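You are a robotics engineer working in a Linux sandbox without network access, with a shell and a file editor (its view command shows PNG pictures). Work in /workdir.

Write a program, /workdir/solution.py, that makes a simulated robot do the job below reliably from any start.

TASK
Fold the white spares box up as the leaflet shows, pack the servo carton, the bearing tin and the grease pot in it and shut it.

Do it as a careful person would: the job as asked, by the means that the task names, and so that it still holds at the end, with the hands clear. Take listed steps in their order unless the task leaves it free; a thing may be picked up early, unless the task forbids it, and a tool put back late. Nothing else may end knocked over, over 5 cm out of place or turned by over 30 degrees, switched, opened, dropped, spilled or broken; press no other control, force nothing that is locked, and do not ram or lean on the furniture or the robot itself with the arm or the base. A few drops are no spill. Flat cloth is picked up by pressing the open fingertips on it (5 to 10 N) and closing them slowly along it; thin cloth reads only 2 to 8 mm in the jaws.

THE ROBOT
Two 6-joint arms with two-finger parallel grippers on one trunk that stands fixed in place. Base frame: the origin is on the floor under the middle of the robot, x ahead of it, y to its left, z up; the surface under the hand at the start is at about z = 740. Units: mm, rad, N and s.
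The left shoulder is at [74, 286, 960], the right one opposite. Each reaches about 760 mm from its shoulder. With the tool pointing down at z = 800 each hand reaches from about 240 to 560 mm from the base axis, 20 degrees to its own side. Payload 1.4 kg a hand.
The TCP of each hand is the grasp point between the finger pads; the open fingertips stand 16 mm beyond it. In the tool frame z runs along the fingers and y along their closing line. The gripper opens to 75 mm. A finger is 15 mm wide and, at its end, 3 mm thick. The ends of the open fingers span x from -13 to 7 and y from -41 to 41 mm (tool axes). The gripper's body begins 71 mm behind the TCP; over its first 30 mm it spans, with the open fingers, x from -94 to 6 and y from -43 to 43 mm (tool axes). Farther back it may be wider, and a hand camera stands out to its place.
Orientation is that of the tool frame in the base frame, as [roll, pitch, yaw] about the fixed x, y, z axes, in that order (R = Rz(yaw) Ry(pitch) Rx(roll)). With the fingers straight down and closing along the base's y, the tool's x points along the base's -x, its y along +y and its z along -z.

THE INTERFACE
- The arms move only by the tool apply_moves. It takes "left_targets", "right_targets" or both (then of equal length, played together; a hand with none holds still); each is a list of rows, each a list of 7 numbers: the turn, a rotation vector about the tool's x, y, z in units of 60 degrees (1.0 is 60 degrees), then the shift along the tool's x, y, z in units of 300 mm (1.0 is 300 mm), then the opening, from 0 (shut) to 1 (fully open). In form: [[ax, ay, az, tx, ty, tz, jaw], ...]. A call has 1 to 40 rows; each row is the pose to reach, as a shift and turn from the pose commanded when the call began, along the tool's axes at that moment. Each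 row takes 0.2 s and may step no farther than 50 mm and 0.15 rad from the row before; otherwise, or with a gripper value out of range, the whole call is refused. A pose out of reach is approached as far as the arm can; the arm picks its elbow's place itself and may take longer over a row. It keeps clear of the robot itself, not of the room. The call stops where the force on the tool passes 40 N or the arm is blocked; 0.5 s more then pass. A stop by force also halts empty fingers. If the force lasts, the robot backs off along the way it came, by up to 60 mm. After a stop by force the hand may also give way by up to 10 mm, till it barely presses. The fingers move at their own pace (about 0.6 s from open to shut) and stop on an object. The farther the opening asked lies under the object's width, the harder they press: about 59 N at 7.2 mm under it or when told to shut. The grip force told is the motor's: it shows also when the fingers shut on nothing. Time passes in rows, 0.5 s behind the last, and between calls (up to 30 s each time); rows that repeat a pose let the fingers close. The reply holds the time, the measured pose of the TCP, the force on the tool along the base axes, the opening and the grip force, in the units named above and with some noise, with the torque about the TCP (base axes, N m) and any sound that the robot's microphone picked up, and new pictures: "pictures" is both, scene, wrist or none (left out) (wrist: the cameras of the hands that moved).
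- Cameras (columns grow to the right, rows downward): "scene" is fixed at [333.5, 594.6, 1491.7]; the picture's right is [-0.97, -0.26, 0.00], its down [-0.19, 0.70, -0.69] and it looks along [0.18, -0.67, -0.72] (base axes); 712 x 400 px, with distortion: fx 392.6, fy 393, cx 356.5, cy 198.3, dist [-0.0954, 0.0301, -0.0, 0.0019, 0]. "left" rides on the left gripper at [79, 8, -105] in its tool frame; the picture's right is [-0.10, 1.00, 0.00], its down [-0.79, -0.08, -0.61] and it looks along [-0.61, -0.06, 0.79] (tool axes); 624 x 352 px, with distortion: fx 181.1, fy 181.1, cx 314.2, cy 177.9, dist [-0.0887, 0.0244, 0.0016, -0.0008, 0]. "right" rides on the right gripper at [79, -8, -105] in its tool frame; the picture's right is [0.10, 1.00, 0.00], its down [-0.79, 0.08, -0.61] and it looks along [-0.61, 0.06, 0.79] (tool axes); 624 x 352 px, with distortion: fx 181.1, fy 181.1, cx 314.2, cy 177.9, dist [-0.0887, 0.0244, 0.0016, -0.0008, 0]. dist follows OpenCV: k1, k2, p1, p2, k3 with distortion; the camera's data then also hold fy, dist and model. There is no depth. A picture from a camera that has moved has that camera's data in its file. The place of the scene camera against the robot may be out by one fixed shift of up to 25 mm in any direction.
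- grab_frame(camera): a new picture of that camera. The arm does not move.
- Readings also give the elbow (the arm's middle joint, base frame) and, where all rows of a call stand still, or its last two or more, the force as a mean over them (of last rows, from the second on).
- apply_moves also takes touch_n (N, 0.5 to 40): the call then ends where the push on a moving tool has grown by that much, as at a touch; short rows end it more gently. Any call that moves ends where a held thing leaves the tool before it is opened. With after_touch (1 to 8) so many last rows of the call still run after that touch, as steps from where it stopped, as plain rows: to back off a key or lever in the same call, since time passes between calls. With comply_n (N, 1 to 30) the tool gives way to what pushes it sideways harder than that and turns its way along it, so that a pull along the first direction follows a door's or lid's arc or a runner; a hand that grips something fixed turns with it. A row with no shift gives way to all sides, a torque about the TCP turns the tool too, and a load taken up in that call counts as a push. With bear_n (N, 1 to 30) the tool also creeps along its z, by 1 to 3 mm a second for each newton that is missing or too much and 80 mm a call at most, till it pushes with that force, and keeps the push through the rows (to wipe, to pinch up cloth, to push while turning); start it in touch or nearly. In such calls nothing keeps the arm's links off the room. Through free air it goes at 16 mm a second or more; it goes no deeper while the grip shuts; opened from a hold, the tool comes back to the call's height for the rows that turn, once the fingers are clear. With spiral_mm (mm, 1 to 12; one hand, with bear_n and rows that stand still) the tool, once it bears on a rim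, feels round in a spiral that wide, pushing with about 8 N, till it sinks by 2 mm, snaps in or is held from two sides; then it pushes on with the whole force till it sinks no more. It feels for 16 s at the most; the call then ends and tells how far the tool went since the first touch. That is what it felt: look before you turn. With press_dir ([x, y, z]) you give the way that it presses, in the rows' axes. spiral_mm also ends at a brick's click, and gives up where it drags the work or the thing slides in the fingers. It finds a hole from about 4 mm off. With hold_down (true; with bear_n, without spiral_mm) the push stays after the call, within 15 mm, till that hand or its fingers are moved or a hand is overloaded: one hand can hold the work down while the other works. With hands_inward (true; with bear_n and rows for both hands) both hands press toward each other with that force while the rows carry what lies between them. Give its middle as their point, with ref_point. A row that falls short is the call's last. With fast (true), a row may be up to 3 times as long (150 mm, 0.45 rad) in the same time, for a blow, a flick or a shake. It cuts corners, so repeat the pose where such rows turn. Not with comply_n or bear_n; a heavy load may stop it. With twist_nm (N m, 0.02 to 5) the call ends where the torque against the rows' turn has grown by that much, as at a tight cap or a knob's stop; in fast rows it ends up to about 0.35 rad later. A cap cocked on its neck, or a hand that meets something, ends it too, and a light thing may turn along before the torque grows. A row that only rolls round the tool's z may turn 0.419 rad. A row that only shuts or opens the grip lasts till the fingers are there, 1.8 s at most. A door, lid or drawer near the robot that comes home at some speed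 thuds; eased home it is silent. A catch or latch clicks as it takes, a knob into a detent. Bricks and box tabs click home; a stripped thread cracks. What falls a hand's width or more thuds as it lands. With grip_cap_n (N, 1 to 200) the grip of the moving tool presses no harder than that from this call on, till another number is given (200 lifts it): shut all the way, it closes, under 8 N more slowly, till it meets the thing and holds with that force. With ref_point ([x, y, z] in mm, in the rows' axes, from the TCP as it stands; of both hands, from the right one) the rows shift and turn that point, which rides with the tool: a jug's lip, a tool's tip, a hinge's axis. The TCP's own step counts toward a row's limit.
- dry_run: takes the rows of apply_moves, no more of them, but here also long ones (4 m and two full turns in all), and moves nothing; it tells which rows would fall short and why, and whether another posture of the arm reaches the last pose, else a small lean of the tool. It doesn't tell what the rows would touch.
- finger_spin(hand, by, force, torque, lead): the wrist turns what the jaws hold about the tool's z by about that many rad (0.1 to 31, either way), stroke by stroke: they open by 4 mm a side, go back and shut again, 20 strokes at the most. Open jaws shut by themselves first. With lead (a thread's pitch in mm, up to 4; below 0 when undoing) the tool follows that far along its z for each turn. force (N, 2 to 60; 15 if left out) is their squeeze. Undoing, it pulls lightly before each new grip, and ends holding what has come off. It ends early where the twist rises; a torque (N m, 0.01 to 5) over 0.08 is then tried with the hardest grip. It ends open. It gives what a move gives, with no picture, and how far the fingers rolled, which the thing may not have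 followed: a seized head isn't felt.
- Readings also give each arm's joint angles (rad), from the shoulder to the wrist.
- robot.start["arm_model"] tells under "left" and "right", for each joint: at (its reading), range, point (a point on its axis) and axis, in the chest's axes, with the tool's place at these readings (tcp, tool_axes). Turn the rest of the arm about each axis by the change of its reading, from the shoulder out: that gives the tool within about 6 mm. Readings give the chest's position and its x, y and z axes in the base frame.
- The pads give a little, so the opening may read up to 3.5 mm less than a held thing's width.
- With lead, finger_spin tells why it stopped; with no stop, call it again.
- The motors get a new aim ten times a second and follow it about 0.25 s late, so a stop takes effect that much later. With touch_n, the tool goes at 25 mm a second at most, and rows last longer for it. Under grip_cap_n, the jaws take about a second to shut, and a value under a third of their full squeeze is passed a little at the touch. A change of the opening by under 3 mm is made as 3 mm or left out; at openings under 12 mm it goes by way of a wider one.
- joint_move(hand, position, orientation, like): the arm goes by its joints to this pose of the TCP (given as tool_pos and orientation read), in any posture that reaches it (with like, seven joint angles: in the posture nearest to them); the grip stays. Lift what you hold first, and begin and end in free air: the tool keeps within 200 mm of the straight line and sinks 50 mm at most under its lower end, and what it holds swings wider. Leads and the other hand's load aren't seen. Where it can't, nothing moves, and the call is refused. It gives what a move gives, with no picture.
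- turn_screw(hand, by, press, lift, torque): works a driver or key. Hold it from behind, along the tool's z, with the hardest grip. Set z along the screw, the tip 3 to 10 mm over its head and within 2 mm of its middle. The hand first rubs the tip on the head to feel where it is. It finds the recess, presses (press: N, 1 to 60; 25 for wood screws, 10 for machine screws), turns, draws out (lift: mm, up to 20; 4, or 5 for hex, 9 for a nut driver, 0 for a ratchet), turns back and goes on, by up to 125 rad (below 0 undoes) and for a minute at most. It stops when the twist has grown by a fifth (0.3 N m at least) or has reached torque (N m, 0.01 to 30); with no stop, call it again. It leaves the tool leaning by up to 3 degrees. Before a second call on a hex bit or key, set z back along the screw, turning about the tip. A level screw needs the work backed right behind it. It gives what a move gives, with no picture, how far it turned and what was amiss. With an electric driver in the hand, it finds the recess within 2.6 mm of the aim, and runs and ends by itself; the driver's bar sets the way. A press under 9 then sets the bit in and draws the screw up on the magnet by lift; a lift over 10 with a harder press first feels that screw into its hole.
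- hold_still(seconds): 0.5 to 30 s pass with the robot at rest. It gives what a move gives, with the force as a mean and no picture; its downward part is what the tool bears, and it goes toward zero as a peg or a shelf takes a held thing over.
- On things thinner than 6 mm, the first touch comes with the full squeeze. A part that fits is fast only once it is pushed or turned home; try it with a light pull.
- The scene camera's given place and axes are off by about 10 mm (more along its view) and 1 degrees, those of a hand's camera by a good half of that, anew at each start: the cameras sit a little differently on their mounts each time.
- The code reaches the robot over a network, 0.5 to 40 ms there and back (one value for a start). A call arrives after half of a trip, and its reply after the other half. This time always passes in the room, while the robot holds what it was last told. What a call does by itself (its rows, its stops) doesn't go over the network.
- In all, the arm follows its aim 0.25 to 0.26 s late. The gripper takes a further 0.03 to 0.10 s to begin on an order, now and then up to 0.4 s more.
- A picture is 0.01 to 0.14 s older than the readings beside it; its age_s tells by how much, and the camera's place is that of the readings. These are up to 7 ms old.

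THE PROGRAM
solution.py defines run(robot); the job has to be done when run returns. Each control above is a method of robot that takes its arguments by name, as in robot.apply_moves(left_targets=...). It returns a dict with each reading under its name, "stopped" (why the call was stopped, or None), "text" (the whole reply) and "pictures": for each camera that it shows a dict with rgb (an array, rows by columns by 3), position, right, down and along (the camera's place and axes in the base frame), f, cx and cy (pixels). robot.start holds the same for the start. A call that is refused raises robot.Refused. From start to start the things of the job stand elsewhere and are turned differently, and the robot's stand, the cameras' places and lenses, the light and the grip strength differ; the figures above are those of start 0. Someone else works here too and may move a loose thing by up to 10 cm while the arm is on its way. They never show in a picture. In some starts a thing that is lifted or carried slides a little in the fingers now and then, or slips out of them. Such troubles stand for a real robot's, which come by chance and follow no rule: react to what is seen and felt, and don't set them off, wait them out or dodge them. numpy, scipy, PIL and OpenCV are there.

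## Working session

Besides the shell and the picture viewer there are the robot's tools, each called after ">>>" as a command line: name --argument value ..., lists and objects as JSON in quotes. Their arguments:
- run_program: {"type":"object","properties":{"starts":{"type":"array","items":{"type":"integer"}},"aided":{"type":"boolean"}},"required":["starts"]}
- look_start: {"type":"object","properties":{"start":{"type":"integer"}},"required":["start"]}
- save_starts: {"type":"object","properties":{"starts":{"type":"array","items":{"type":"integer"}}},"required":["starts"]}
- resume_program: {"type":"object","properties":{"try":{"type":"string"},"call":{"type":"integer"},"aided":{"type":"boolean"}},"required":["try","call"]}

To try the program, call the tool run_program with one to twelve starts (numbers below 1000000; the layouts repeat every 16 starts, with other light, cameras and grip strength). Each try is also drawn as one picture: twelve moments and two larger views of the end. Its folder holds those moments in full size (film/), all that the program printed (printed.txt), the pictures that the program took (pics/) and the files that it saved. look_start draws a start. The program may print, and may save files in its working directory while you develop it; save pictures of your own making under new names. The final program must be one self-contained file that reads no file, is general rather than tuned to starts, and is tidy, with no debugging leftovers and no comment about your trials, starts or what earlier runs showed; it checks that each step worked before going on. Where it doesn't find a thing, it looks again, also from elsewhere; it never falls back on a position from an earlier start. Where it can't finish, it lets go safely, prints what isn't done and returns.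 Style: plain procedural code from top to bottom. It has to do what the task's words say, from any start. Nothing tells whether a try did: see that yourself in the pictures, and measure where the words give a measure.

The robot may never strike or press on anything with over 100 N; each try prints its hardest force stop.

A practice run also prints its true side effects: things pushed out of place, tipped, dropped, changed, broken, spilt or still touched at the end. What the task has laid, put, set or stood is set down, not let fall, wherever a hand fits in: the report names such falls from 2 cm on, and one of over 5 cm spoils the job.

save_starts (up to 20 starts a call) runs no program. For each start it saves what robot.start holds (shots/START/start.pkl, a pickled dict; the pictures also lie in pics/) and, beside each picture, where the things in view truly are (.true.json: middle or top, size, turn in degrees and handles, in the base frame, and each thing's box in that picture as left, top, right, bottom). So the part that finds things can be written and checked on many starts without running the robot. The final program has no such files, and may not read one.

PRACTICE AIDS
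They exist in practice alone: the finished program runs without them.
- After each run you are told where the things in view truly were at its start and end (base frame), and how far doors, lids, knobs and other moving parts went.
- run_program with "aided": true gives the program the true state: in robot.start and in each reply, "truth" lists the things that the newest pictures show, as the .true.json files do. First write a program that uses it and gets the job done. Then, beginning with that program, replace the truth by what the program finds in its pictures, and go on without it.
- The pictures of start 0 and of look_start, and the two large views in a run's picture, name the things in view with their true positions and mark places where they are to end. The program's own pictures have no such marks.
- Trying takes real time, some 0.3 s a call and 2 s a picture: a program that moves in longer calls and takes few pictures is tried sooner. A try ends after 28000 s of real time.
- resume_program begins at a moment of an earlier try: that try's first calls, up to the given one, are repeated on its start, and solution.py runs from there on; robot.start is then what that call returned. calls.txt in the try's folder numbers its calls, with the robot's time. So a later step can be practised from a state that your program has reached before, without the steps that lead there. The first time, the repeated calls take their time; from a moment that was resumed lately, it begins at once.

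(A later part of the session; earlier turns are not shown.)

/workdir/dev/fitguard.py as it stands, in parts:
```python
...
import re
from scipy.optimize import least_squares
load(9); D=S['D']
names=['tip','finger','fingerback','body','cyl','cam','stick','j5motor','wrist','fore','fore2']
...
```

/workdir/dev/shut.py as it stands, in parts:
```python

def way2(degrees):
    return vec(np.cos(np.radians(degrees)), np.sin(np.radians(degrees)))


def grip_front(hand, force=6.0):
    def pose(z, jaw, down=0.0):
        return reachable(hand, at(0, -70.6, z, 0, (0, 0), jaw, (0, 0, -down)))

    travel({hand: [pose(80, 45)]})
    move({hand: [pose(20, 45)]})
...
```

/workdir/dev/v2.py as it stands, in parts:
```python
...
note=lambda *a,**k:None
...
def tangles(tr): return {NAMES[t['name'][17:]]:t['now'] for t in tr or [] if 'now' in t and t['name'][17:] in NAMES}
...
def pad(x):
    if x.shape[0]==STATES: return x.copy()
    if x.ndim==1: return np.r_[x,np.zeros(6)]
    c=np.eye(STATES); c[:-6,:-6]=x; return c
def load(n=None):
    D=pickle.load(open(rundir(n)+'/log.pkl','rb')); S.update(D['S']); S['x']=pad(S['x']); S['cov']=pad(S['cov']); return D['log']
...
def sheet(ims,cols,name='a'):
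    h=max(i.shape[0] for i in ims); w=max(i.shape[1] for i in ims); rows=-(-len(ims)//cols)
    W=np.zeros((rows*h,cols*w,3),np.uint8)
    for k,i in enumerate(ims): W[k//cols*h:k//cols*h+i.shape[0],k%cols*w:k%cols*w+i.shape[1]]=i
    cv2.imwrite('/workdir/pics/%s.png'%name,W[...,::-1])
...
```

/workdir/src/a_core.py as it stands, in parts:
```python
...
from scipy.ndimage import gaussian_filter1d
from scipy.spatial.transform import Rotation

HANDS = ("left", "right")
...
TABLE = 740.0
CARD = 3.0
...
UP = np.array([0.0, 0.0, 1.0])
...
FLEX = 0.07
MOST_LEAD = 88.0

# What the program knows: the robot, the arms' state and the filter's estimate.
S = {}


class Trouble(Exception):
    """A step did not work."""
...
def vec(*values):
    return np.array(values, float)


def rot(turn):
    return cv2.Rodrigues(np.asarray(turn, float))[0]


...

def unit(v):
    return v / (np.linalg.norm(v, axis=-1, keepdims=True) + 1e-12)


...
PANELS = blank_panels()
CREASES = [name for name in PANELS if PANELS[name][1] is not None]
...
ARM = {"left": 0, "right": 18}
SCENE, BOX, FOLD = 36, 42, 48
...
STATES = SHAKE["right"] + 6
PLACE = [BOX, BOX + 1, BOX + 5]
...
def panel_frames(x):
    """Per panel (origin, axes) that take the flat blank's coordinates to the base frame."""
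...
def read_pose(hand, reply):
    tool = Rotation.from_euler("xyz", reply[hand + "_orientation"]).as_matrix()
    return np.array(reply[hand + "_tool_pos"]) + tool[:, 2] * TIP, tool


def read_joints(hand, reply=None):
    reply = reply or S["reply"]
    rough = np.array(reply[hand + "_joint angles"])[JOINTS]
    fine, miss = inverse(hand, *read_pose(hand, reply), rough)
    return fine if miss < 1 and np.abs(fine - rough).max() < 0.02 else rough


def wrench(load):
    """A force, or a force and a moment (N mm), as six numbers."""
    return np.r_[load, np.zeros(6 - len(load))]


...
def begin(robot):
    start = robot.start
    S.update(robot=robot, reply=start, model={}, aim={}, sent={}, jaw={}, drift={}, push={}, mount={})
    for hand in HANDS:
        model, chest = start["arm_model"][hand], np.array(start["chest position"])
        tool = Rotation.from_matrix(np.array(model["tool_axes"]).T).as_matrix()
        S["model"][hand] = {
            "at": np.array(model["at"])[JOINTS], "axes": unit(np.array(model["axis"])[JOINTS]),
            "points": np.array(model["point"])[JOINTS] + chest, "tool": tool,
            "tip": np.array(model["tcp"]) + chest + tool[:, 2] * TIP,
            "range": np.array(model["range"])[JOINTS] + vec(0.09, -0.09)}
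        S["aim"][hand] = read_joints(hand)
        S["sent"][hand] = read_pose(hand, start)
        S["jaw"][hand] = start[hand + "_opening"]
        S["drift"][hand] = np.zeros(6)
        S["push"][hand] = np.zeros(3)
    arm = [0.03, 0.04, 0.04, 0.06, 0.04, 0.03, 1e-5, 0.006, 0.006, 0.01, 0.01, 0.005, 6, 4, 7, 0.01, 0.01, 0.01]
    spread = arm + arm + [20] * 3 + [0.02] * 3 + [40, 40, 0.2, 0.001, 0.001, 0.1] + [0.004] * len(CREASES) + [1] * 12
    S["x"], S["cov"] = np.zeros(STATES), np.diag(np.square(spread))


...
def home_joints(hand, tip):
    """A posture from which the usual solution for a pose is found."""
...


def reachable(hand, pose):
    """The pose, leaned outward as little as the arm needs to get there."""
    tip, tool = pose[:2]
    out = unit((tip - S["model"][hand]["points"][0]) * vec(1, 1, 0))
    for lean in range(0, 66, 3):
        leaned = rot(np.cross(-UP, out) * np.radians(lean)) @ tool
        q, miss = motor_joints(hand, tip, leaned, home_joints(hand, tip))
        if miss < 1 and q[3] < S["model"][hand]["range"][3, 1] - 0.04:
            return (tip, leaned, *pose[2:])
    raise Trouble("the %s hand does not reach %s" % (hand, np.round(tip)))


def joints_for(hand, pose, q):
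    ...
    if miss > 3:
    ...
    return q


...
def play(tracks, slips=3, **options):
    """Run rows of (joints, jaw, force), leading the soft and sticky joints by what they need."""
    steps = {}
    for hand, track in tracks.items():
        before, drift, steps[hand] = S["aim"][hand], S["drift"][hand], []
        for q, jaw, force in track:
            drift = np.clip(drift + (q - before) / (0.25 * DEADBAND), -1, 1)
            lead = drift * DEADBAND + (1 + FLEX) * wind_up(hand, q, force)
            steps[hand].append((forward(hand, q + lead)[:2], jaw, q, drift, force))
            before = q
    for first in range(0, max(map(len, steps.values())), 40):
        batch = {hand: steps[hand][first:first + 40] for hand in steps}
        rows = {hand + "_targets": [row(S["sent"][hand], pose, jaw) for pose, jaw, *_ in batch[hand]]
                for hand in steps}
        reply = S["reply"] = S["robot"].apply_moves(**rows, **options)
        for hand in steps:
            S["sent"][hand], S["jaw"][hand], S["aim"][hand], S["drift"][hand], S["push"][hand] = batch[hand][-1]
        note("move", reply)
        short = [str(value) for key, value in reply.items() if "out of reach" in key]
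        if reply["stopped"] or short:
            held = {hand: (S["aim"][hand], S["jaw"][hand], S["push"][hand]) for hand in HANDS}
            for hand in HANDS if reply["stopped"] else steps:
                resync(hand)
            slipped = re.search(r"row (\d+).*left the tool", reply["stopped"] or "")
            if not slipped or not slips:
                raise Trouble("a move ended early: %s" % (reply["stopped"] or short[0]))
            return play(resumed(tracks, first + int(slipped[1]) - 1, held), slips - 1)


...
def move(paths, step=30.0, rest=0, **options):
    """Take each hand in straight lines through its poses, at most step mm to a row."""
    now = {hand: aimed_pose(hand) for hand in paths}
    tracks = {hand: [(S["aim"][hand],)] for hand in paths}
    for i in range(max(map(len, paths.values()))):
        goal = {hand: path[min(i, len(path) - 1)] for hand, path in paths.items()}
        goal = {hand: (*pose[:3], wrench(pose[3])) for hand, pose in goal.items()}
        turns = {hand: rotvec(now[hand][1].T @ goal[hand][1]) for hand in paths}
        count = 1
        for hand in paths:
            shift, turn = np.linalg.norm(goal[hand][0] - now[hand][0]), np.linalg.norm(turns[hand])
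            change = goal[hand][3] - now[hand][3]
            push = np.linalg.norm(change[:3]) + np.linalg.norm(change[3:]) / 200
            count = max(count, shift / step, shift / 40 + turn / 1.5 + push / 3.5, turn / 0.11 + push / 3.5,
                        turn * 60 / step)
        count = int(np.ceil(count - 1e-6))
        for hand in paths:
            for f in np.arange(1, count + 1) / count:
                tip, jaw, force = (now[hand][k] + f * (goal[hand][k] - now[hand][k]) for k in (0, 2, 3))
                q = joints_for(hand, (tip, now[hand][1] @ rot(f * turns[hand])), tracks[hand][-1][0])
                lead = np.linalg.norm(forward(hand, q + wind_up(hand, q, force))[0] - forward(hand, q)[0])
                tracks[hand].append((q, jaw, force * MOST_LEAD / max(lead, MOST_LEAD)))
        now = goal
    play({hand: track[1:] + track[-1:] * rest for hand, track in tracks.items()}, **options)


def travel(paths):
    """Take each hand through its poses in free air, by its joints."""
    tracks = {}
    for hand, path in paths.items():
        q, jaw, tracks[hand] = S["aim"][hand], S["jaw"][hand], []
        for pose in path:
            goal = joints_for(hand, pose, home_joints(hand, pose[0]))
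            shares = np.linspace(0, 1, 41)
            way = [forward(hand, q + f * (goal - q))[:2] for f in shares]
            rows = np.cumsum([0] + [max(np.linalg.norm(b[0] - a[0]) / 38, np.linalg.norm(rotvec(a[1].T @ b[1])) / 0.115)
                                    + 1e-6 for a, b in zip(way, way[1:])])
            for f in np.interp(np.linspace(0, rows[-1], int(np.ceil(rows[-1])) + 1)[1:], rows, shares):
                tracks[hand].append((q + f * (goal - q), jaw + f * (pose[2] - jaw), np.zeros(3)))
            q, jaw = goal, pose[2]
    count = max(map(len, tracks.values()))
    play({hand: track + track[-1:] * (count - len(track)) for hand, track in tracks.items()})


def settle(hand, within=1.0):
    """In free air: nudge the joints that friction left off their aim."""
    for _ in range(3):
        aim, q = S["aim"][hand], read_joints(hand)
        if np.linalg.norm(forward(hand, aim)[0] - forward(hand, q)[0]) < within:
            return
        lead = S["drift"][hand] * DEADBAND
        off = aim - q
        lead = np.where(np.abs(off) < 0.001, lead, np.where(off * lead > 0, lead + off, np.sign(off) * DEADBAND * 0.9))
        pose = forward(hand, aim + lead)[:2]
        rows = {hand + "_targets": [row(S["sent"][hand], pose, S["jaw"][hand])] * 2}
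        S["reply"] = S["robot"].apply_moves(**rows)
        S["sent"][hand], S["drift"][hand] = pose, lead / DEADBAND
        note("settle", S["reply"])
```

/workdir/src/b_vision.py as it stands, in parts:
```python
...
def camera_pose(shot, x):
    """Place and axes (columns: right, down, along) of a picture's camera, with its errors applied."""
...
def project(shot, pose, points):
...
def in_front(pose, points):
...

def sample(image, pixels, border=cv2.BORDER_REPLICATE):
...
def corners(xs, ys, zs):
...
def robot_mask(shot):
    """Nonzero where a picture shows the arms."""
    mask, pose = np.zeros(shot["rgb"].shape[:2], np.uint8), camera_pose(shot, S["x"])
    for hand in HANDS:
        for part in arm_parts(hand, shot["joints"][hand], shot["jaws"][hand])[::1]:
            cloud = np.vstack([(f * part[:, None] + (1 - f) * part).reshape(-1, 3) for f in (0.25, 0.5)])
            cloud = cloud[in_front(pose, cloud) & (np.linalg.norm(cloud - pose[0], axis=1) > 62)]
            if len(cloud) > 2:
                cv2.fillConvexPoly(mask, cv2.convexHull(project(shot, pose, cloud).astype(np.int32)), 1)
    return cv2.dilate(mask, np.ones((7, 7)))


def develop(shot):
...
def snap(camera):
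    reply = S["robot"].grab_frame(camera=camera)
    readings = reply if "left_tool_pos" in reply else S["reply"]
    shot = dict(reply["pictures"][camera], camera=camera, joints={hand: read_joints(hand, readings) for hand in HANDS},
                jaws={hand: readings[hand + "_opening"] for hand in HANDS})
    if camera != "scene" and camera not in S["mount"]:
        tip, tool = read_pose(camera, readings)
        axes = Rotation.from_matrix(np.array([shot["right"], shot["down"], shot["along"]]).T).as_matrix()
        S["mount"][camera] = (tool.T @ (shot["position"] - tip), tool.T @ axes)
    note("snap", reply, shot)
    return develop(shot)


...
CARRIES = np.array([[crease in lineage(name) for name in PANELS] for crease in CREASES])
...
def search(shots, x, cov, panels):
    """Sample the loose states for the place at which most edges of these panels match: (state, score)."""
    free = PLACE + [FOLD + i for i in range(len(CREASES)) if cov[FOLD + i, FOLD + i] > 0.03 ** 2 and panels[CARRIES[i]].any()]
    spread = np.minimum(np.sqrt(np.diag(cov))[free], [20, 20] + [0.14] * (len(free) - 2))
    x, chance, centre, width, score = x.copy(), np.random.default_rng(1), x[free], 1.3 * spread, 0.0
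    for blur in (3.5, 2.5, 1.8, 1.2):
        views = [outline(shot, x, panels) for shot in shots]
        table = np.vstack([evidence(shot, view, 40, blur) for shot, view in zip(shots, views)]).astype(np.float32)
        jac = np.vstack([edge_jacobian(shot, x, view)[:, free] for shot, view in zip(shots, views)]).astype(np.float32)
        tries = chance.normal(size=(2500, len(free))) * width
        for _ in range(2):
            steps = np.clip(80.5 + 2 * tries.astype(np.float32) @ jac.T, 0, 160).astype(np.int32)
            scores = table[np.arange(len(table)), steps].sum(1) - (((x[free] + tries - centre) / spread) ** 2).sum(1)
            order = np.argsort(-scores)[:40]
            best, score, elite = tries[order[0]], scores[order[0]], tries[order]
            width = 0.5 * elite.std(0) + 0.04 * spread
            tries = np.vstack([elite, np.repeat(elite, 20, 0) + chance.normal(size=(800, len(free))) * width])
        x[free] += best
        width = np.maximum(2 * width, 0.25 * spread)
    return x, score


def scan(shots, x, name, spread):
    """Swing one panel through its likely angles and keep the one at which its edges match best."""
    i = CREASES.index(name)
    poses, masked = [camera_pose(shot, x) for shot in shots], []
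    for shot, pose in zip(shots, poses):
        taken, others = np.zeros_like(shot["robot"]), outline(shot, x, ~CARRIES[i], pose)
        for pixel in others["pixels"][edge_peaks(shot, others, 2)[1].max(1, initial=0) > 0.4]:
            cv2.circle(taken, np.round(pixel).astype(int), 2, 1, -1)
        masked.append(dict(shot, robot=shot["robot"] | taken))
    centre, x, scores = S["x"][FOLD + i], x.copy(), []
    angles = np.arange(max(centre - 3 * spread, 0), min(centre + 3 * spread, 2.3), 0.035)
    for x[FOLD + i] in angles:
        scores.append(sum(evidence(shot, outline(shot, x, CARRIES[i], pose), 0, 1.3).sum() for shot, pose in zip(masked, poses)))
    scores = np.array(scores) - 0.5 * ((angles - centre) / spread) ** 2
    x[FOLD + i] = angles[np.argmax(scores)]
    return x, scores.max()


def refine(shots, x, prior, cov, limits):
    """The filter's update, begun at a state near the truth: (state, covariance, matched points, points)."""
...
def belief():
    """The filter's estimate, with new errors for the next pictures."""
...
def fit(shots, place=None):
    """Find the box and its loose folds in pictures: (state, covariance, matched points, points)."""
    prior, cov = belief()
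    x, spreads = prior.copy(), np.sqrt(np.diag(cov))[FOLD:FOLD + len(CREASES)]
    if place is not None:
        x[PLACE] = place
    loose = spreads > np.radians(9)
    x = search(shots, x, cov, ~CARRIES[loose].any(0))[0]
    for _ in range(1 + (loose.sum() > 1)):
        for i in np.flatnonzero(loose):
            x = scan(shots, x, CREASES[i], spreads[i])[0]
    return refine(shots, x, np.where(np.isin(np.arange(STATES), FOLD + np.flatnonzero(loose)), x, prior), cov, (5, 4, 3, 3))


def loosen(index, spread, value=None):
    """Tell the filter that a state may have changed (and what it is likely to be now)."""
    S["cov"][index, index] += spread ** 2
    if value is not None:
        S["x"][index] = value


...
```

View /workdir/pics/a.png

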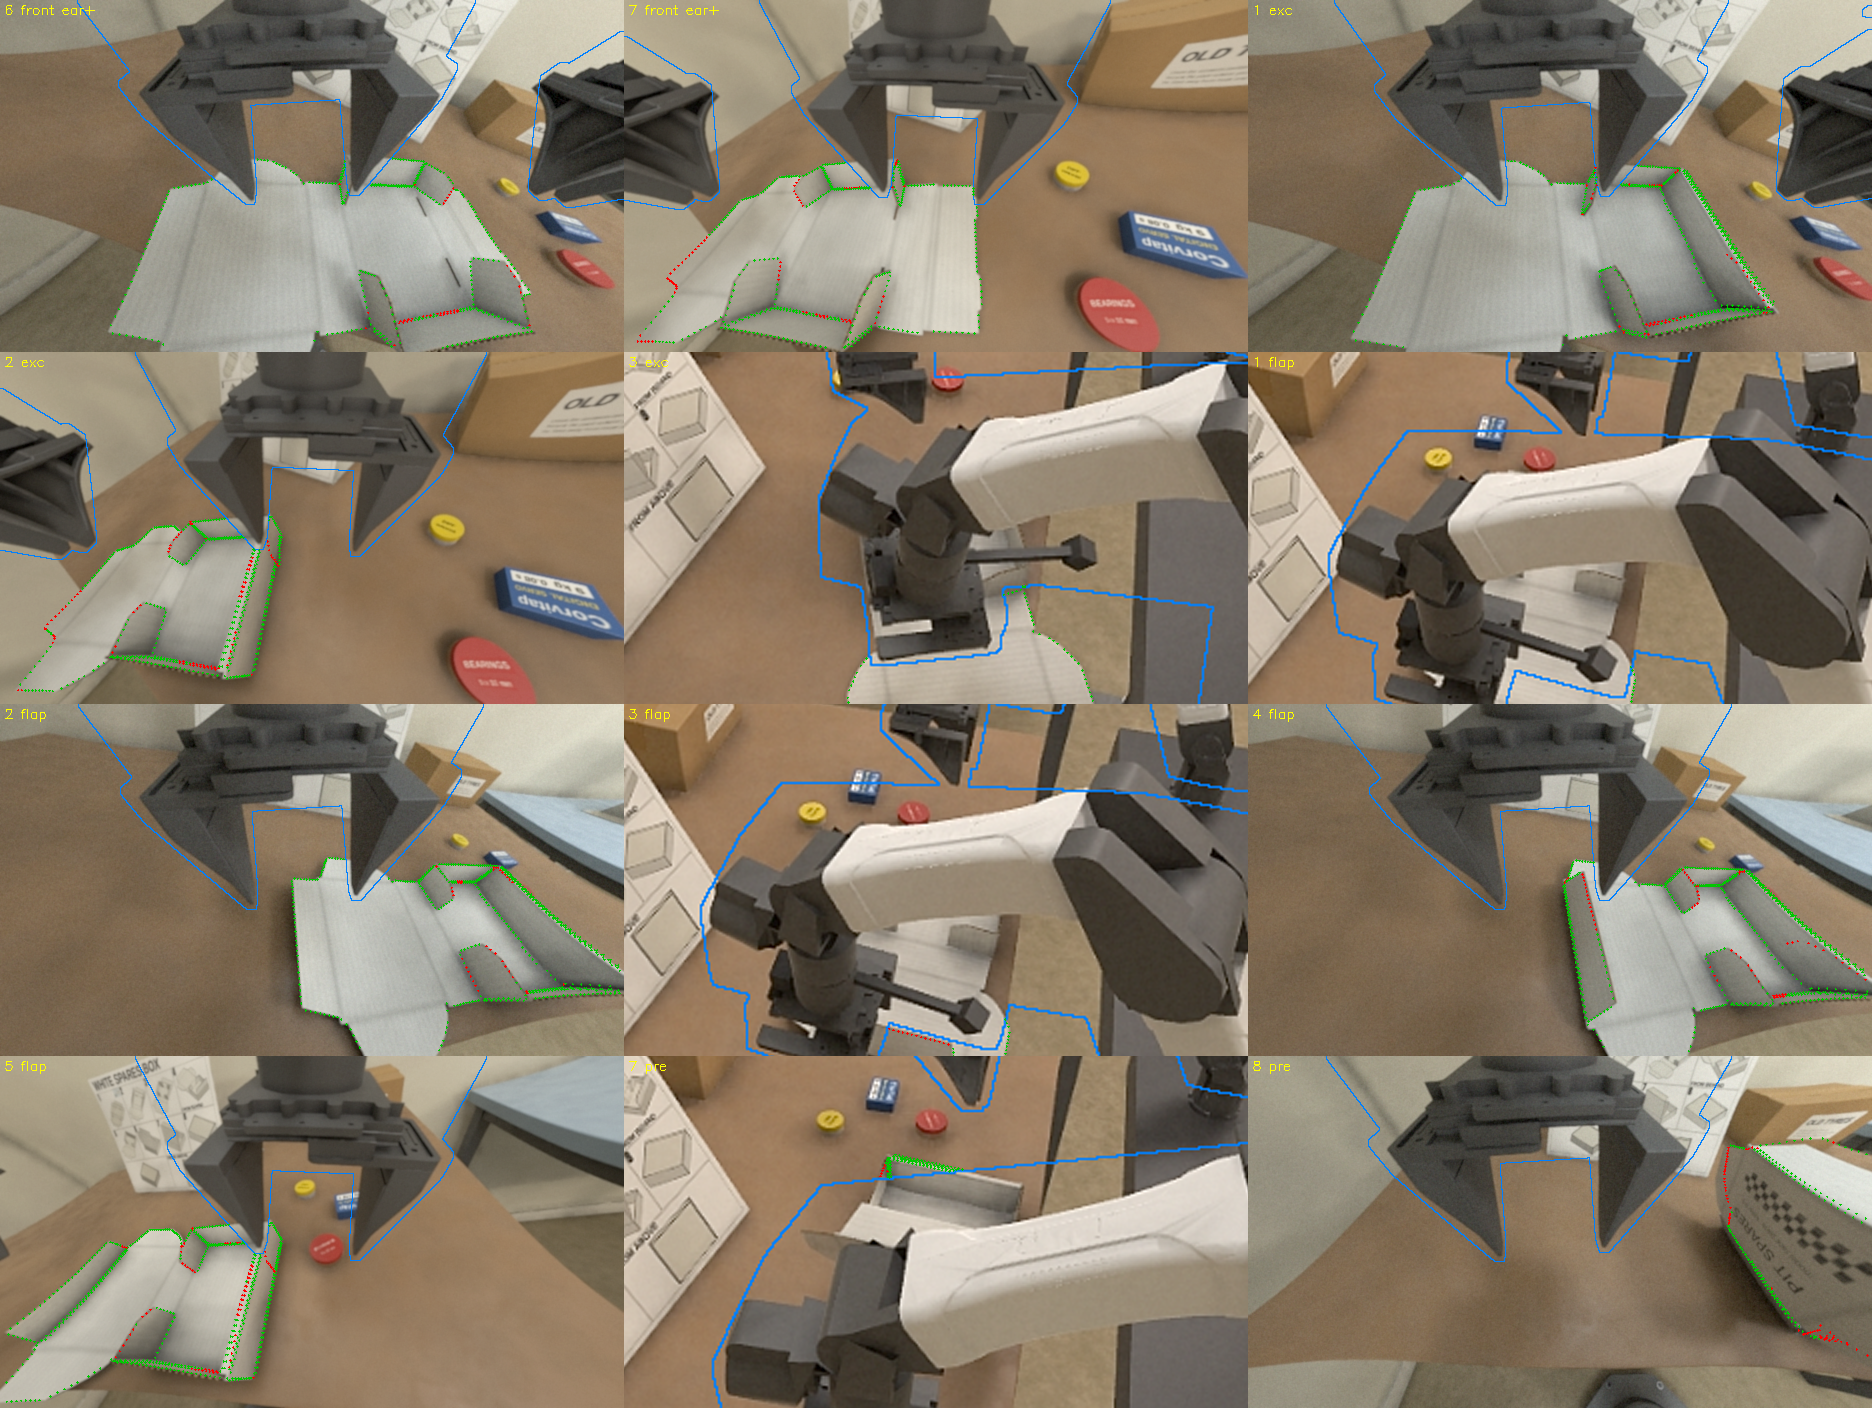

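```bash
cd /workdir/dev
python - <<'E'
from v2 import *
for r in (21,24,25,27,31,33,44,47,49):
    L=load(r); ang={}
    for e in L:
        if 'reply' in e: ang.update(tangles(e['reply'].get('truth')))
    print(r,{k.replace(' ear','E').replace('front','F').replace('back','B'):round(v) for k,v in sorted(ang.items())})
E
for r in 027 029 030 031; do echo == $r; cat ../runs/${r}_start0/out.txt | cut -c1-150; done; cat x6.py x7.py | head -70
```

```text
21 {'B': 0, 'BE+': 1, 'BE-': 12, 'F': 1, 'FE+': 10, 'FE-': 1, 'inner': 28, 'lid': 0, 'side+': 66, 'side-': 61, 'top': 16, 'wing+': 0, 'wing-': 0}
24 {'B': 0, 'BE+': 79, 'BE-': 80, 'F': 99, 'FE+': 128, 'FE-': 128, 'inner': 17, 'lid': 0, 'side+': 72, 'side-': 72, 'top': 48, 'wing+': 0, 'wing-': 0}
25 {'B': 0, 'BE+': 72, 'BE-': 80, 'F': 51, 'FE+': 79, 'FE-': 77, 'inner': 18, 'lid': 0, 'side+': 78, 'side-': 77, 'top': 34, 'wing+': 0, 'wing-': 0}
27 {'B': 0, 'BE+': 72, 'BE-': 80, 'flap': 0, 'F': 52, 'FE+': 79, 'FE-': 79, 'inner': 58, 'lid': 0, 'side+': 78, 'side-': 78, 'top': 47, 'wing+': 0, 'wing-': 0}
31 {'B': 0, 'BE+': 72, 'BE-': 80, 'flap': 0, 'F': 90, 'FE-': 90, 'inner': 96, 'lid': 0, 'side+': 89, 'side-': 89, 'top': 83, 'wing+': 0, 'wing-': 0}
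33 {'B': 3, 'BE+': 93, 'BE-': 92, 'flap': 1, 'F': 90, 'FE+': 90, 'FE-': 90, 'inner': 97, 'lid': 0, 'side+': 89, 'side-': 89, 'top': 82, 'wing+': 0, 'wing-': 0}
44 {'B': 44, 'BE+': 93, 'BE-': 92, 'flap': 104, 'F': 90, 'FE+': 90, 'FE-': 90, 'inner': 98, 'lid': 19, 'side+': 89, 'side-': 89, 'top': 82, 'wing+': 0, 'wing-': 0}
47 {'B': 63, 'BE+': 92, 'BE-': 92, 'flap': 104, 'F': 90, 'FE+': 90, 'FE-': 90, 'inner': 98, 'lid': 56, 'side+': 89, 'side-': 89, 'top': 81, 'wing+': 0, 'wing-': 34}
49 {'B': 90, 'BE-': 91, 'flap': 103, 'F': 90, 'FE-': 90, 'inner': 98, 'lid': 87, 'side+': 89, 'side-': 89, 'top': 81, 'wing+': 88, 'wing-': 88}
== 027
  miss [ 3. -2.  4.] F[-0.   0.7 -0.5] j0 | BE+=72 BE-=80 box=393,13,0,21,0 front=66 FE+=82 FE-=82 inner=19 side+=76 side-=74 top=36
  miss [ 3. -2.  4.] F[0.4 0.2 0.6] j0 | 
  miss [ 2. -2.  2.] F[ 0.7 -0.3  1.6] j0 | 
  miss [-1.  2. -5.] F[ 0.9 -0.4  1.1] j40 | front=73 FE+=84 FE-=84 inner=21 top=41
  miss [-2.  0. -2.] F[ 0.8  0.2 -0.4] j40 | inner=23 top=44
  miss [-3. -0. -4.] F[ 0.6 -0.  -3. ] j72 | front=84 FE+=96 FE-=99 inner=29 top=46
  miss [-3. -3. -1.] F[ 0.3  0.2 -4.1] j72 | front=87 FE+=100 FE-=104
  miss [-3. -4. -0.] F[-0.  -0.3 -4.3] j72 | FE+=102 inner=31 side-=76
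  miss [-4. -4. -5.] F[-0.4 -1.6 -5.5] j72 | front=92 FE+=109 FE-=113 inner=35 side+=79 side-=78
  miss [-4. -4. -4.] F[-0.7 -1.9 -6.7] j72 | 
  miss [-4. -5. -3.] F[-1.1 -2.4 -7.5] j72 | FE+=111 FE-=115 side-=80
CK level 184
  miss [-4. -9. -6.] F[ 0.  -1.  -5.5] j67 | inner=38 side+=81
  miss [-4. -7. -2.] F[-0.4 -2.1 -6.6] j67 | front=90 FE+=108 FE-=113 side+=84 side-=84 top=54
  miss [-4.  5.  1.] F[-0.9 -2.7 -7. ] j41 | front=87 FE+=89 FE-=89 inner=58 side+=86 side-=86 top=67
  miss [-4.  5.  4.] F[-1.3 -2.  -6.8] j41 | top=71
  miss [2. 0. 7.] F[-1.7 -0.9 -6.1] j37 | side+=88 side-=88 top=82
  miss [2. 0. 7.] F[-1.7 -1.2 -4.2] j37 | 
  miss [2. 1. 2.] F[-1.6 -1.4 -1.2] j29 | inner=66 top=84
  miss [ 2.  1. -2.] F[-1.4 -1.3  1.2] j21 | front=89 inner=76 top=88
squeezed 8.8 | box=393,14,0,21,0 inner=111 top=69
rolled | box=392,13,1,21,0 front=52 FE+=79 FE-=79 inner=58 top=47
CK rolled 204
== 029
  miss [-5. -1.  1.] F[ 0.  -2.5 -5.5] j75 | BE+=72 BE-=80 box=393,13,0,21,0 front=80 FE+=94 FE-=98 inner=37 side+=80 side-=80 top=55
  miss [-4.  1. -0.] F[-0.5 -2.7 -5.2] j75 | front=78 FE+=92 FE-=96
  miss [-4.  2. -0.] F[-0.9 -2.6 -5.2] j75 | FE+=90 FE-=94
  miss [-3. -1. -7.] F[-1.3 -1.7 -5.9] j72 | front=81 FE+=97 FE-=101 side+=82
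  miss [-4. -5.  1.] F[-1.6 -1.5 -7.7] j72 | front=86 FE+=102 FE-=106 inner=41 side+=85 side-=86 top=59
  miss [-3. -5.  1.] F[-2.  -2.4 -7.3] j72 | 
  miss [-4.  1.  8.] F[ 0. -2. -6.] j56 | FE+=89 FE-=89 inner=48 side+=90 side-=90 top=81
  miss [-3.  1. -0.] F[-0.5 -2.3 -2.3] j42 | inner=51 top=83
  miss [-2.  1. -4.] F[-0.8 -1.2 -0.3] j30 | front=88 inner=57 top=87
  [ -3. -67.  23.] F[-3. -2.  4.] j20.6 g3 | inner=64 top=96
  [ -3. -68.  23.] F[1. 0. 6.] j19.6 g18 | inner=67 top=94
  [ -3. -68.  23.] F[ 3. -0.  5.] j17.8 g32 | front=90 inner=77 top=86
  [ -3. -70.  24.] F[-1. -0.  4.] j13.6 g26 | inner=97 side+=88 side-=88 top=73
  [ -3. -70.  24.] F[ 0. -1. 10.] j13.3 g24 | 
  [ -3. -70.  25.] F[ 1. -1. 18.] j13.3 g24 | 
  [ -3. -70.  26.] F[-1. -1. 24.] j12.9 g22 | inner=99
  [ -7. -71.   4.] F[ 1. -1.  3.] j13.6 g0 | inner=109 top=70
  [ -8. -70.   4.] F[-2. -1.  0.] j17.8 g0 | 
  [ -8. -69.   5.] F[-2. -1.  2.] j24.8 g0 | box=393,14,0,21,0
== 030
  [ -9. -72.   9.] F[2. 0. 0.] j24.8 g0 | BE+=72 BE-=80 box=392,14,0,21,0 front=90 FE-=90 inner=109 side+=88 side-=88 top=70
  [ -9. -74.   9.] F[ 3.  1. -1.] j13.6 g0 | 
EXC Trouble('a move ended early: stopped in row 5 (right hand): the held thing left the tool; the commanded pose is now the measured one') [('run', 11
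at exc | box=392,14,1,22,0 inner=111
CK end 212
== 031
  [ -6. -74.   7.] F[-2.  1. -0.] j9.1 g6 | BE+=72 BE-=80 box=392,14,1,22,0 front=90 FE-=90 inner=111 side+=88 side-=88 top=69
  [ -6. -73.   7.] F[-2.  0.  9.] j9.1 g6 | box=392,14,0,22,0 inner=106 top=74
  [ -6. -74.   6.] F[-3.  0. 20.] j9.4 g6 | inner=104 top=76
  [ -6. -75.   4.] F[-1. -0. 10.] j13.3 g0 | 
  [ -8. -76.   4.] F[-0. -1.  0.] j25.2 g0 | box=392,14,1,22,0
CK squeezed 218
  [ -6. -76.  67.] F[ 0. -0. -1.] j25.2 g0 | 
  [ -8. -72.  68.] F[-1. -1. -0.] j0.0 g42 | 
  [ -5. -71.  56.] F[-3. -1.  6.] j0.0 g43 | box=392,14,0,22,0 inner=100 top=79
!! heard click, click
  [ -5. -71.  57.] F[-0. -0. 18.] j0.0 g42 | inner=98 top=81
  [ -6. -71.  57.] F[-0.  1. 25.] j0.0 g42 | inner=96 top=83
rolled | box=392,14,1,22,0
CK rolled 230
CK end 230
def job(robot): pass
def rest():
    side=1
    hand, other = (S["lid hand"], S["front hand"])[::side]
    name, y, heading = panel("side", side), 0, -90 * side
    lean = (-8 * side, -12 * side)
    S["tag"] = name
    hold(other, -60, -15, -70, (14, 12), 18); say('hold',in_box(hand_pose(other)[0]),S['reply'][other+'_force'])
    pry(hand, other, (91.5 * side, y), (side, 0), 50.5, heading, lean, 11)
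    def pose(out, z, inward=0.0, up=0.0):
        return at((91.5 + out) * side, y, z, heading, lean, 0, (-inward * side, 0, up))
    def go(l,*ps):
        move({hand:list(ps)},step=8,rest=1); A=plan_frame()[1]; tsay('%s %s F%s'%(l,np.round(in_box(hand_pose(hand)[0])-vec(91.5,0,0),1),np.round(S['reply'][hand+'_force']@A,1)),None)
    go('a',pose(62, 25), pose(60, 3), pose(47, 3), pose(45, 4, 3, 2), pose(35, 18, 5, 2))
    go('b',pose(21, 26, 5, 1))
    go('rel',pose(21,26),pose(50,15))
    go('c',pose(21, 26, 5, 1),pose(8, 30, 5))
    go('d',pose(0, 32, 6))
    go('rel',pose(0,32),pose(20,28))
    go('rel',pose(45,22))
    go('e',pose(8, 30, 5),pose(-8, 32, 7))
    go('f',pose(-12, 31, 7,-2))
    go('rel',pose(-12,31),pose(5,30))
    go('rel',pose(35,25))
    go('g',pose(0, 32, 6),pose(-12, 32, 7,-2),pose(-22, 30, 6,-4))
    go('h',pose(-28, 26, 5,-6))
    go('rel',pose(-22,30),pose(-10,34),pose(5,30))
    go('rel',pose(35,25))
    S['robot'].hold_still(seconds=5); go('wait',pose(35,70))
    snap('scene')
    checkpoint('bent')
def job(robot): pass
def rest():
    hand, other = S["lid hand"], S["front hand"]
    S["tag"] = 'creep'
    def pose(out, z, inward=0.0, up=0.0):
        return at((91.5 + out), 0, z, -90, (-8,-12), 0, (-inward, 0, up))
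    def go(l,*ps,step=10):
        move({hand:list(ps)},step=step,rest=1); A=plan_frame()[1]; tsay('%s %s F%s'%(l,np.round(in_box(hand_pose(hand)[0])-vec(91.5,0,0),1),np.round(S['reply'][hand+'_force']@A,1)),None)
    def wait(t):
        S['robot'].hold_still(seconds=t); go('waited',aimed_pose(hand))
    go('dn',pose(35,30))
    go('g',pose(0, 32, 4),pose(-12, 32, 6,-2),pose(-22, 30, 6,-4))
    wait(15)
    go('rel',pose(-22,30),pose(-10,34),pose(5,30),pose(35,30))
    go('g',pose(0, 32, 4),pose(-12, 32, 6,-2),pose(-22, 30, 6,-4),pose(-28, 24, 6,-8),pose(-30, 20, 6,-12))
    go('rel',pose(-22,30),pose(-10,34),pose(5,30),pose(35,30))
    def ear(deg,f=0.0,r=42,z=35):
        a=np.radians(deg)
        return at(95-r*np.sin(a),70.7+r*np.cos(a),z,-60,(0,-12),0,(-f*np.cos(a),-f*np.sin(a),0))
    go('to',ear(-40))
    go('e45',ear(-20),ear(0,1),ear(20,1.5),ear(40,1.5))
    go('rel',ear(40),ear(-10))
    go('e90',ear(20,1),ear(40,1.5),ear(60,2),ear(80,2))
    go('rel',ear(80),ear(50),ear(20))
    go('e130',ear(50,1),ear(80,2),ear(100,2.5),ear(120,2.5))
    go('rel',ear(120),ear(80),ear(40))
    go('e150',ear(80,1),ear(120,2.5),ear(140,3))
    go('e165',ear(160,3.5))
    snap('scene')
    go('rel',ear(150),ear(120),ear(80),ear(40))
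    wait(5)
    go('up',ear(40,z=80))
    snap(hand)
    checkpoint('ear')
```

```bash
cd /workdir/src && python - <<'E'
s=open('a_core.py').read()
s=s.replace('''        goal = {hand: (*pose[:3], wrench(pose[3])) for hand, pose in goal.items()}
''','''        goal = {hand: (*reachable(hand, pose)[:3], wrench(pose[3])) for hand, pose in goal.items()}
''').replace("goal = joints_for(hand, pose, home_joints(hand, pose[0]))","goal = joints_for(hand, reachable(hand, pose), home_joints(hand, pose[0]))")
s=s.replace("for lean in range(0, 66, 3):","for lean in range(0, 66, 2):")
s=s.replace('''        note("move", reply)
''','''        S["clicks"] += str(reply.get("heard")).count("click")
        note("move", reply)  #D
''').replace("drift={}, push={}, mount={})","drift={}, push={}, mount={}, clicks=0)")
s=s[:s.index('\n\ndef settle(')]
s=s.replace('''def unit(v):''','''def way2(degrees):
    return vec(np.cos(np.radians(degrees)), np.sin(np.radians(degrees)))


def wrap(angle):
    return (angle + np.pi) % (2 * np.pi) - np.pi


def unit(v):''')
open('a_core.py','w').write(s)
s=open('b_vision.py').read()
s=s.replace('note("snap", reply, shot)','note("snap", reply, shot)  #D').replace('shot["jaws"][hand])[::1]','shot["jaws"][hand])')
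a=s.index('    loose = spreads > np.radians(9)'); b=s.index('\n\ndef loosen(')
s=s[:a]+'''    loose = np.flatnonzero(spreads > np.radians(9))
    x = search(shots, x, cov, ~CARRIES[loose].any(0))
    for i in loose:
        x = scan(shots, x, CREASES[i], spreads[i])
        if CARRIES[i][CARRIES[loose[loose != i]].any(0)].any():
            x = search(shots, x, cov, CARRIES[i] | ~CARRIES[loose].any(0))
    prior[FOLD + loose] = x[FOLD + loose]
    return refine(shots, x, prior, cov, (5, 4, 3, 3))
'''+s[b:]
s=s.replace("match: (state, score).","match.").replace("centre, width, score = x.copy(), np.random.default_rng(1), x[free], 1.3 * spread, 0.0","centre, width = x.copy(), np.random.default_rng(1), x[free], 1.3 * spread")
s=s.replace("""            order = np.argsort(-scores)[:40]
            best, score, elite = tries[order[0]], scores[order[0]], tries[order]
""","""            elite = tries[np.argsort(-scores)[:40]]
""").replace("x[free] += best\n","x[free] += elite[0]\n").replace("    return x, score\n","    return x\n").replace("    return x, scores.max()\n","    return x\n")
s+='''

# ------------------------------------------------- finding things on the table

def top_view(shot, xs, ys):
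    """The picture as seen from above, black where the arms hide the table; rows run along x, columns along y."""
    grid = np.stack([*np.meshgrid(xs, ys, indexing="ij"), np.full((len(xs), len(ys)), TABLE + CARD)], -1)
    pose = camera_pose(shot, S["x"])
    pixels = np.where(in_front(pose, grid)[..., None], project(shot, pose, grid), -9)
    return sample(shot["smooth"] * (shot["robot"] == 0)[..., None], pixels, cv2.BORDER_CONSTANT)


def whiteness(shot):
    """Per cell of the table: 1 for white card, -1 for the brown top, 0 for what is dark or hidden."""
    view = top_view(shot, TABLE_XS, TABLE_YS)
    warm, bright = (view[..., 0] - view[..., 2]) / (view[..., 0] + view[..., 2] + 1), view[..., 0] > 55
    middle = bright & (np.abs(TABLE_XS - 450) < 200)[:, None] & (np.abs(TABLE_YS - 50) < 400)
    if middle.sum() < 500:
        raise Trouble("the table is not in view")
    split = np.percentile(warm[middle], (4, 85)).mean()
    return (np.clip((split - warm) / 0.05, -1, 1) * bright).astype(np.float32)


def footprint(place, eye=None):
    """The cells round the box's middle that it covers, seen from above or from an eye."""
    x, shape = S["x"].copy(), np.zeros((181, 181), np.uint8)
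    x[PLACE] = place
    for name, (origin, axes) in panel_frames(x).items():
        points = origin + PANELS[name][3] @ axes[:, :2].T
        if eye is not None:
            points = eye + (points - eye) * (eye[2] - TABLE - CARD) / np.maximum(eye[2] - points[:, 2:], 40)
        cv2.fillPoly(shape, [np.round(((points[:, :2] - place[:2])[:, ::-1] / CELL + 90) * 16).astype(np.int32)], 1, shift=4)
    return cv2.morphologyEx(shape, cv2.MORPH_CLOSE, np.ones((3, 3)))


def find_box(shot, turns):
    """Search the whole table for the box, turned by one of these angles (degrees): its likeliest place."""
    card, eye, best = whiteness(shot), camera_pose(shot, S["x"])[0], (-1.0, None)
    for turn in turns:
        place = S["x"][PLACE] + vec(0, 0, np.radians(turn))
        shape = footprint(place, eye)
        rim = shape - cv2.erode(shape, np.ones((11, 11)))
        ring = cv2.dilate(shape, np.ones((11, 11))) - shape
        pattern = (0.3 * shape / shape.sum() + 0.25 * rim / rim.sum() - 0.45 * ring / ring.sum()).astype(np.float32)
        _, score, _, (j, i) = cv2.minMaxLoc(cv2.matchTemplate(card, pattern, cv2.TM_CCORR))
        if score > best[0]:
            best = (score, vec(TABLE_XS[i + 90], TABLE_YS[j + 90], place[2]))
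    return best[1]


def free_depth(shot):
    """How far from the robot the leaflet's foot stands: the nearest large white thing beyond the box."""
    card = (whiteness(shot) > 0.3).astype(np.uint8)
    i, j = np.searchsorted(TABLE_XS, S["x"][BOX]), np.searchsorted(TABLE_YS, S["x"][BOX + 1])
    card[i - 90:i + 91, j - 90:j + 91] &= 1 - cv2.dilate(footprint(S["x"][PLACE]), np.ones((7, 7)))
    card[(TABLE_XS < S["x"][BOX] + 100)[:, None] | (np.abs(TABLE_YS - 100) > 250)] = 0
    stats = cv2.connectedComponentsWithStats(card)[2][1:]
    return TABLE_XS[stats[stats[:, cv2.CC_STAT_AREA] > 400, cv2.CC_STAT_TOP].min(initial=len(TABLE_XS) - 1)]


def part_colour(name, image):
    """Where a picture has the colour of a part."""
    red, green, blue = np.moveaxis(np.log(image + 12), -1, 0)
    bright = image.sum(-1) > 150
    warm, tan = np.median((red - green)[bright]), np.median((green - blue)[bright])
    if name == "bearing tin":
        return (red - green > 0.5 + 0.6 * warm) & (image[..., 0] > 60)
    if name == "grease pot":
        return (green - blue > 0.55 + 0.6 * tan) & (red - green < 0.3) & (image[..., 1] > 60)
    return (blue - red > 0.42 - 0.3 * (warm + tan)) & (blue - green > 0.12)


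def part_corners(name, place):
    length, width, low, high = PARTS[name]
    if length > width:
        shape = corners((-length / 2, length / 2), (-width / 2, width / 2), (low, high))
    else:
        shape = np.array([(*way2(angle) * width / 2, z) for angle in range(0, 360, 15) for z in (low, high)])
    return shape @ rot(UP * place[2]).T + vec(*place[:2], TABLE)


def find_part(shot, name):
    """Fit a part's outline to the patches of its colour: (x, y, yaw) and the misfit in mm, or None."""
    pose, best = camera_pose(shot, S["x"]), None
    colour = (part_colour(name, shot["smooth"]) & (shot["robot"] == 0)).astype(np.uint8)
    _, labels, stats, middles = cv2.connectedComponentsWithStats(cv2.morphologyEx(colour, cv2.MORPH_CLOSE, np.ones((9, 9))))
    ways = np.array([way2(angle) for angle in range(0, 360, 12)])
    grid = corners(np.arange(150, 720, 8), np.arange(-480, 480, 8), (TABLE + 15,))
    grid = grid[in_front(pose, grid)]
    spots, hidden = project(shot, pose, grid), cv2.dilate(np.pad(shot["robot"][1:-1, 1:-1], 1, constant_values=1), np.ones((5, 5)))
    for label in 1 + np.argsort(-stats[1:, cv2.CC_STAT_AREA])[:4]:
        pixels = np.argwhere((labels == label) & (colour > 0))[:, ::-1]
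        near = np.linalg.norm(spots - middles[label], axis=1)
        if len(pixels) < 30 or near.min() > 10:
            continue
        tips = pixels[np.argmax(pixels @ ways.T, 0)]
        clear, guess = hidden[tips[:, 1], tips[:, 0]] == 0, grid[np.argmin(near)]
        if clear.sum() < 18:
            continue
        scale = np.linalg.norm(guess - pose[0]) / shot["f"]

        def misfit(place):
            return ((project(shot, pose, part_corners(name, place)) @ ways.T).max(0) - (tips * ways).sum(1) - 0.5)[clear] * scale

        for yaw in np.arange(4 if PARTS[name][0] > PARTS[name][1] else 1) * np.pi / 4:
            found = least_squares(misfit, vec(*guess[:2], yaw), loss="soft_l1", x_scale=(1, 1, 0.03), max_nfev=25)
            error = np.abs(found.fun).mean()
            if error < 5.5 and (best is None or error < best[1]):
                best = (found.x, error)
    return best


def find_fingertips(shot):
    """Pixels of the two open fingertips in a hand camera's picture, or None."""
    place, axes = S["mount"][shot["camera"]]
    red, tips = shot["smooth"][..., 0], []
    for side in (-1, 1):
        u, v = np.round(project(shot, (place, axes), vec(4.5, side * 38.5, 0))).astype(int)
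        patch = cv2.resize(red[v - 22:v + 38, u - 24:u + 24], None, fx=4, fy=4, interpolation=cv2.INTER_LINEAR)
        dark, light = np.percentile(patch[-40:], 12), np.percentile(patch[:80], 30)
        if light < 1.6 * dark:
            return None
        _, labels, stats, _ = cv2.connectedComponentsWithStats((patch < (dark + light) / 2).astype(np.uint8))
        if len(stats) < 2:
            return None
        rows, columns = np.nonzero(labels == 1 + np.argmax(stats[1:, cv2.CC_STAT_AREA]))
        end = columns[rows < rows.min() + 8]
        if rows.min() < 8 or np.ptp(end) > 36:
            return None
        tips.append(((end.mean() + 0.5) / 4 - 0.5 + u - 24, rows.min() / 4 - 0.5 + v - 22))
    return np.array(tips)


def fit_mount(shot, tips):
    """Correct a hand camera's mount so that the open fingertips are where it sees them."""
    hand = shot["camera"]
    k, (place, axes) = ARM[hand] + 12, S["mount"][hand]
    ends = np.array([vec(4.5, side * (shot["jaws"][hand] / 2 + 1.2), 0) for side in (-1, 1)])

    def seen(x):
        return project(shot, (place + x[k:k + 3], rot(x[k + 3:k + 6]) @ axes), ends).ravel()

    prior, x, cov = S["x"], S["x"].copy(), S["cov"]
    for _ in range(3):
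        jac = np.zeros((4, STATES))
        for i in range(k, k + 6):
            jac[:, i] = (seen(x + 1e-4 * np.eye(STATES)[i]) - seen(x)) / 1e-4
        gain = cov @ jac.T @ np.linalg.inv(jac @ cov @ jac.T + np.diag([0.3, 0.6, 0.3, 0.6]) ** 2)
        x = prior + gain @ (tips.ravel() - seen(x) + jac @ (x - prior))
    S["x"], S["cov"] = x, cov - gain @ jac @ cov
'''
open('b_vision.py','w').write(s)
s=open('a_core.py').read()
s=s.replace("from scipy.spatial","from scipy.optimize import least_squares\nfrom scipy.spatial")
s=s.replace('''MOST_LEAD = 88.0
''','''MOST_LEAD = 88.0
CELL = 4.0
TABLE_XS, TABLE_YS = np.arange(-260, 1000, CELL), np.arange(-700, 900, CELL)

# Per part: length, width, and the heights between which it has its colour.
PARTS = {"grease pot": (39, 39, 14, 20), "bearing tin": (48, 48, 2, 19), "servo carton": (56, 42, 0, 21)}
''')
open('a_core.py','w').write(s)
E
cd ../dev; python t1.py | tail -8; cat > t2.py <<'E'
from v2 import *
import json
def startshot(st,cam):
    S['reply']=st
    shot=dict(st['pictures'][cam],camera=cam,joints={h:read_joints(h,st) for h in HANDS},jaws={h:st[h+'_opening'] for h in HANDS})
    if cam!='scene':
        tip,tool=read_pose(cam,st); axes=Rotation.from_matrix(np.array([shot["right"], shot["down"], shot["along"]]).T).as_matrix()
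        S["mount"][cam] = (tool.T @ (shot["position"] - tip), tool.T @ axes)
    return develop(shot)
for s in range(16):
    st=pickle.load(open('/workdir/shots/%d/start.pkl'%s,'rb'))
    class R: start=st
    begin(R); T={}
    for f in glob.glob('/workdir/shots/%d/pics/*.true.json'%s): T.update({t['name']:t for t in json.load(open(f))['things']})
    sh=startshot(st,'scene'); t=time.time()
    S['x'][PLACE]=find_box(sh,range(0,360,4))
    x,cov,m,n=refine([sh],S['x'],*belief(),(12,8,5,4,3,3)); S['x']=x
    b=T['white spares box']; off=x[PLACE][:2]-b['centre'][:2]
    o='%d %d/%d %s %.1f depth %d |'%(s,m,n,off,np.degrees(wrap(x[BOX+5]-np.radians(b['yaw']))),free_depth(sh))
    for shot in (sh,startshot(st,'right')):
        for nm in PARTS:
            f=find_part(shot,nm)
            o+=' -' if f is None else ' (%d,%d%s e%.1f)'%(*(f[0][:2]-T[nm]['centre'][:2]-(off if shot is sh else 0)),' %d'%((np.degrees(f[0][2])-T[nm]['yaw']+90)%180-90) if 'cart' in nm else '',f[1])
        o+=' |'
    print(o,'%.1fs'%(time.time()-t))
E
python t2.py
```

```text
44 (7, 8, 9) 510/966 1.7s [ 1.8 -2.6 -0.5] {'inner': -4, 'back': -14, 'lid': 17, 'front ear+': -4}
44 (7, 8, 9) 415/921 1.5s [ 1.  -1.4 -0.7] {'inner': -4, 'back': 19, 'lid': 5, 'back ear-': -5}
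44 (7, 8, 9) 509/896 1.7s [ 1.5 -2.4 -0.4] {'back': -6, 'lid': 7, 'front ear+': 4}
44 (7, 8, 9) 541/1006 1.6s [-0.1 -1.7 -0.4] {'back': 12, 'lid': -18, 'flap': -4, 'back ear-': -6, 'front ear+': -5}
47 (0, 1, 2) 539/935 2.1s [-0.2  2.5 -0.4] {'back': 0, 'lid': -1, 'front ear-': -4, 'front ear+': -6}
47 (0, 1, 2) 626/1064 2.1s [ 0.2  2.2 -0.1] {'top': 5, 'back': 3, 'lid': -3, 'front ear-': -4}
47 (0, 1, 2) 548/993 2.4s [-0.3  2.5 -0.3] {'back': 2, 'lid': -3, 'front ear-': 4}
47 (0, 1, 2) 595/1015 2.2s [-0.5  1.9 -0.1] {'back': 2, 'lid': -2}
0 287/344 [6.2 5.3] 0.2 depth 648 | (-1,0 e1.7) (0,-4 e1.9) - | (-43,2 e0.6) (-23,0 e1.7) - | 0.9s
1 301/339 [-3.8 17. ] 1.6 depth 724 | (2,6 e2.1) - - | (29,7 e3.2) (20,4 e0.9) (6,15 -4 e3.0) | 0.8s
2 332/344 [-7.7  7.7] 0.9 depth 720 | (1,2 e0.5) (3,-11 e2.3) (1,-1 83 e4.8) | (3,10 e1.4) (-1,7 e0.7) (5,7 3 e5.1) | 0.9s
3 337/344 [ 2.8 -1.5] 0.1 depth 520 | (0,3 e1.1) (1,-10 e2.8) (0,-8 -89 e4.5) | (13,-1 e1.6) - (15,8 3 e4.2) | 0.9s
4 330/344 [ -1.  -10.6] -0.1 depth 676 | (0,4 e0.6) (1,-3 e2.3) (0,0 16 e4.5) | (2,0 e1.1) (10,-4 e0.8) (7,-1 -5 e4.9) | 1.1s
5 342/344 [ 19.2 -10.1] 0.2 depth 728 | (2,2 e1.3) (2,-7 e2.8) - | (-14,4 e1.1) (-11,0 e0.9) (-11,-1 -5 e5.3) | 0.8s
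6 253/268 [-15.6 -24.2] -0.5 depth 592 | (1,3 e0.8) (1,5 e1.2) - | - - (8,38 -3 e2.7) | 0.9s
7 243/275 [-14.5  18.2] 0.1 depth 592 | (0,3 e1.0) - - | (3,27 e1.3) - - | 0.9s
8 333/344 [ 6.4 -2.6] -0.5 depth 644 | (-2,5 e0.8) (0,-6 e3.6) - | (14,-1 e2.3) (10,1 e0.6) - | 0.9s
9 321/344 [-6.7 -6.5] -0.1 depth 612 | (0,3 e0.7) (2,-8 e2.5) - | (-1,3 e0.6) (0,2 e0.9) - | 1.0s
10 280/344 [23.4  7.2] 1.6 depth 596 | (4,4 e1.4) (6,-8 e2.5) - | (-31,-7 e1.7) (-23,-4 e2.7) - | 0.9s
11 277/302 [0.2 8.1] -0.6 depth 568 | - - - | - (8,34 e1.1) - | 1.1s
12 329/344 [-6.1 -0.5] 0.1 depth 588 | (0,2 e1.6) (3,-4 e2.1) (2,-3 81 e5.4) | (-7,-1 e0.3) (-7,2 e1.7) (-2,7 -3 e2.9) | 1.0s
13 303/315 [-21.8 -19.8] 0.6 depth 624 | (1,1 e0.7) (2,3 e1.0) - | - (-38,23 e2.1) - | 1.1s
14 326/344 [-0.5 18.4] 0.2 depth 660 | - - - | (-24,-9 e1.9) (-23,-16 e1.2) - | 1.1s
15 291/344 [-13.5   4.3] -1.6 depth 528 | (-10,0 e0.8) (-8,-14 e3.0) - | (-7,3 e1.5) (-1,8 e1.4) - | 1.2s
```

```bash
cd /workdir/dev; cat > t3.py <<'E'
exec(open('t2.py').read().split('for s in range(16)')[0])
ims=[]
for s in (0,2,3,4,5,8,9,10,12,13,14,15):
    st=pickle.load(open('/workdir/shots/%d/start.pkl'%s,'rb'))
    class R: start=st
    begin(R); T={t['name']:t for t in json.load(open('/workdir/shots/%d/pics/000_right.true.json'%s))['things']}
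    if 'servo carton' not in T: continue
    sh=startshot(st,'right'); b=T['servo carton']['box']; u,v=(b[0]+b[2])//2,(b[1]+b[3])//2
    m=part_colour('servo carton',sh['smooth'])
    P=lambda a:np.pad(a,((40,40),(40,40),(0,0)))[v+10:v+70,u+10:u+70]
    a=P((255*(sh['rgb']/255.)**.7).astype(np.uint8)); k=P(np.dstack([m*255,m*255,sh['robot']*255]).astype(np.uint8))
    ims.append(cv2.resize(np.hstack([a,k]),None,fx=3.5,fy=3.5,interpolation=cv2.INTER_CUBIC))
sheet(ims,4)
E
python t3.py
```

```text
(no output)
```

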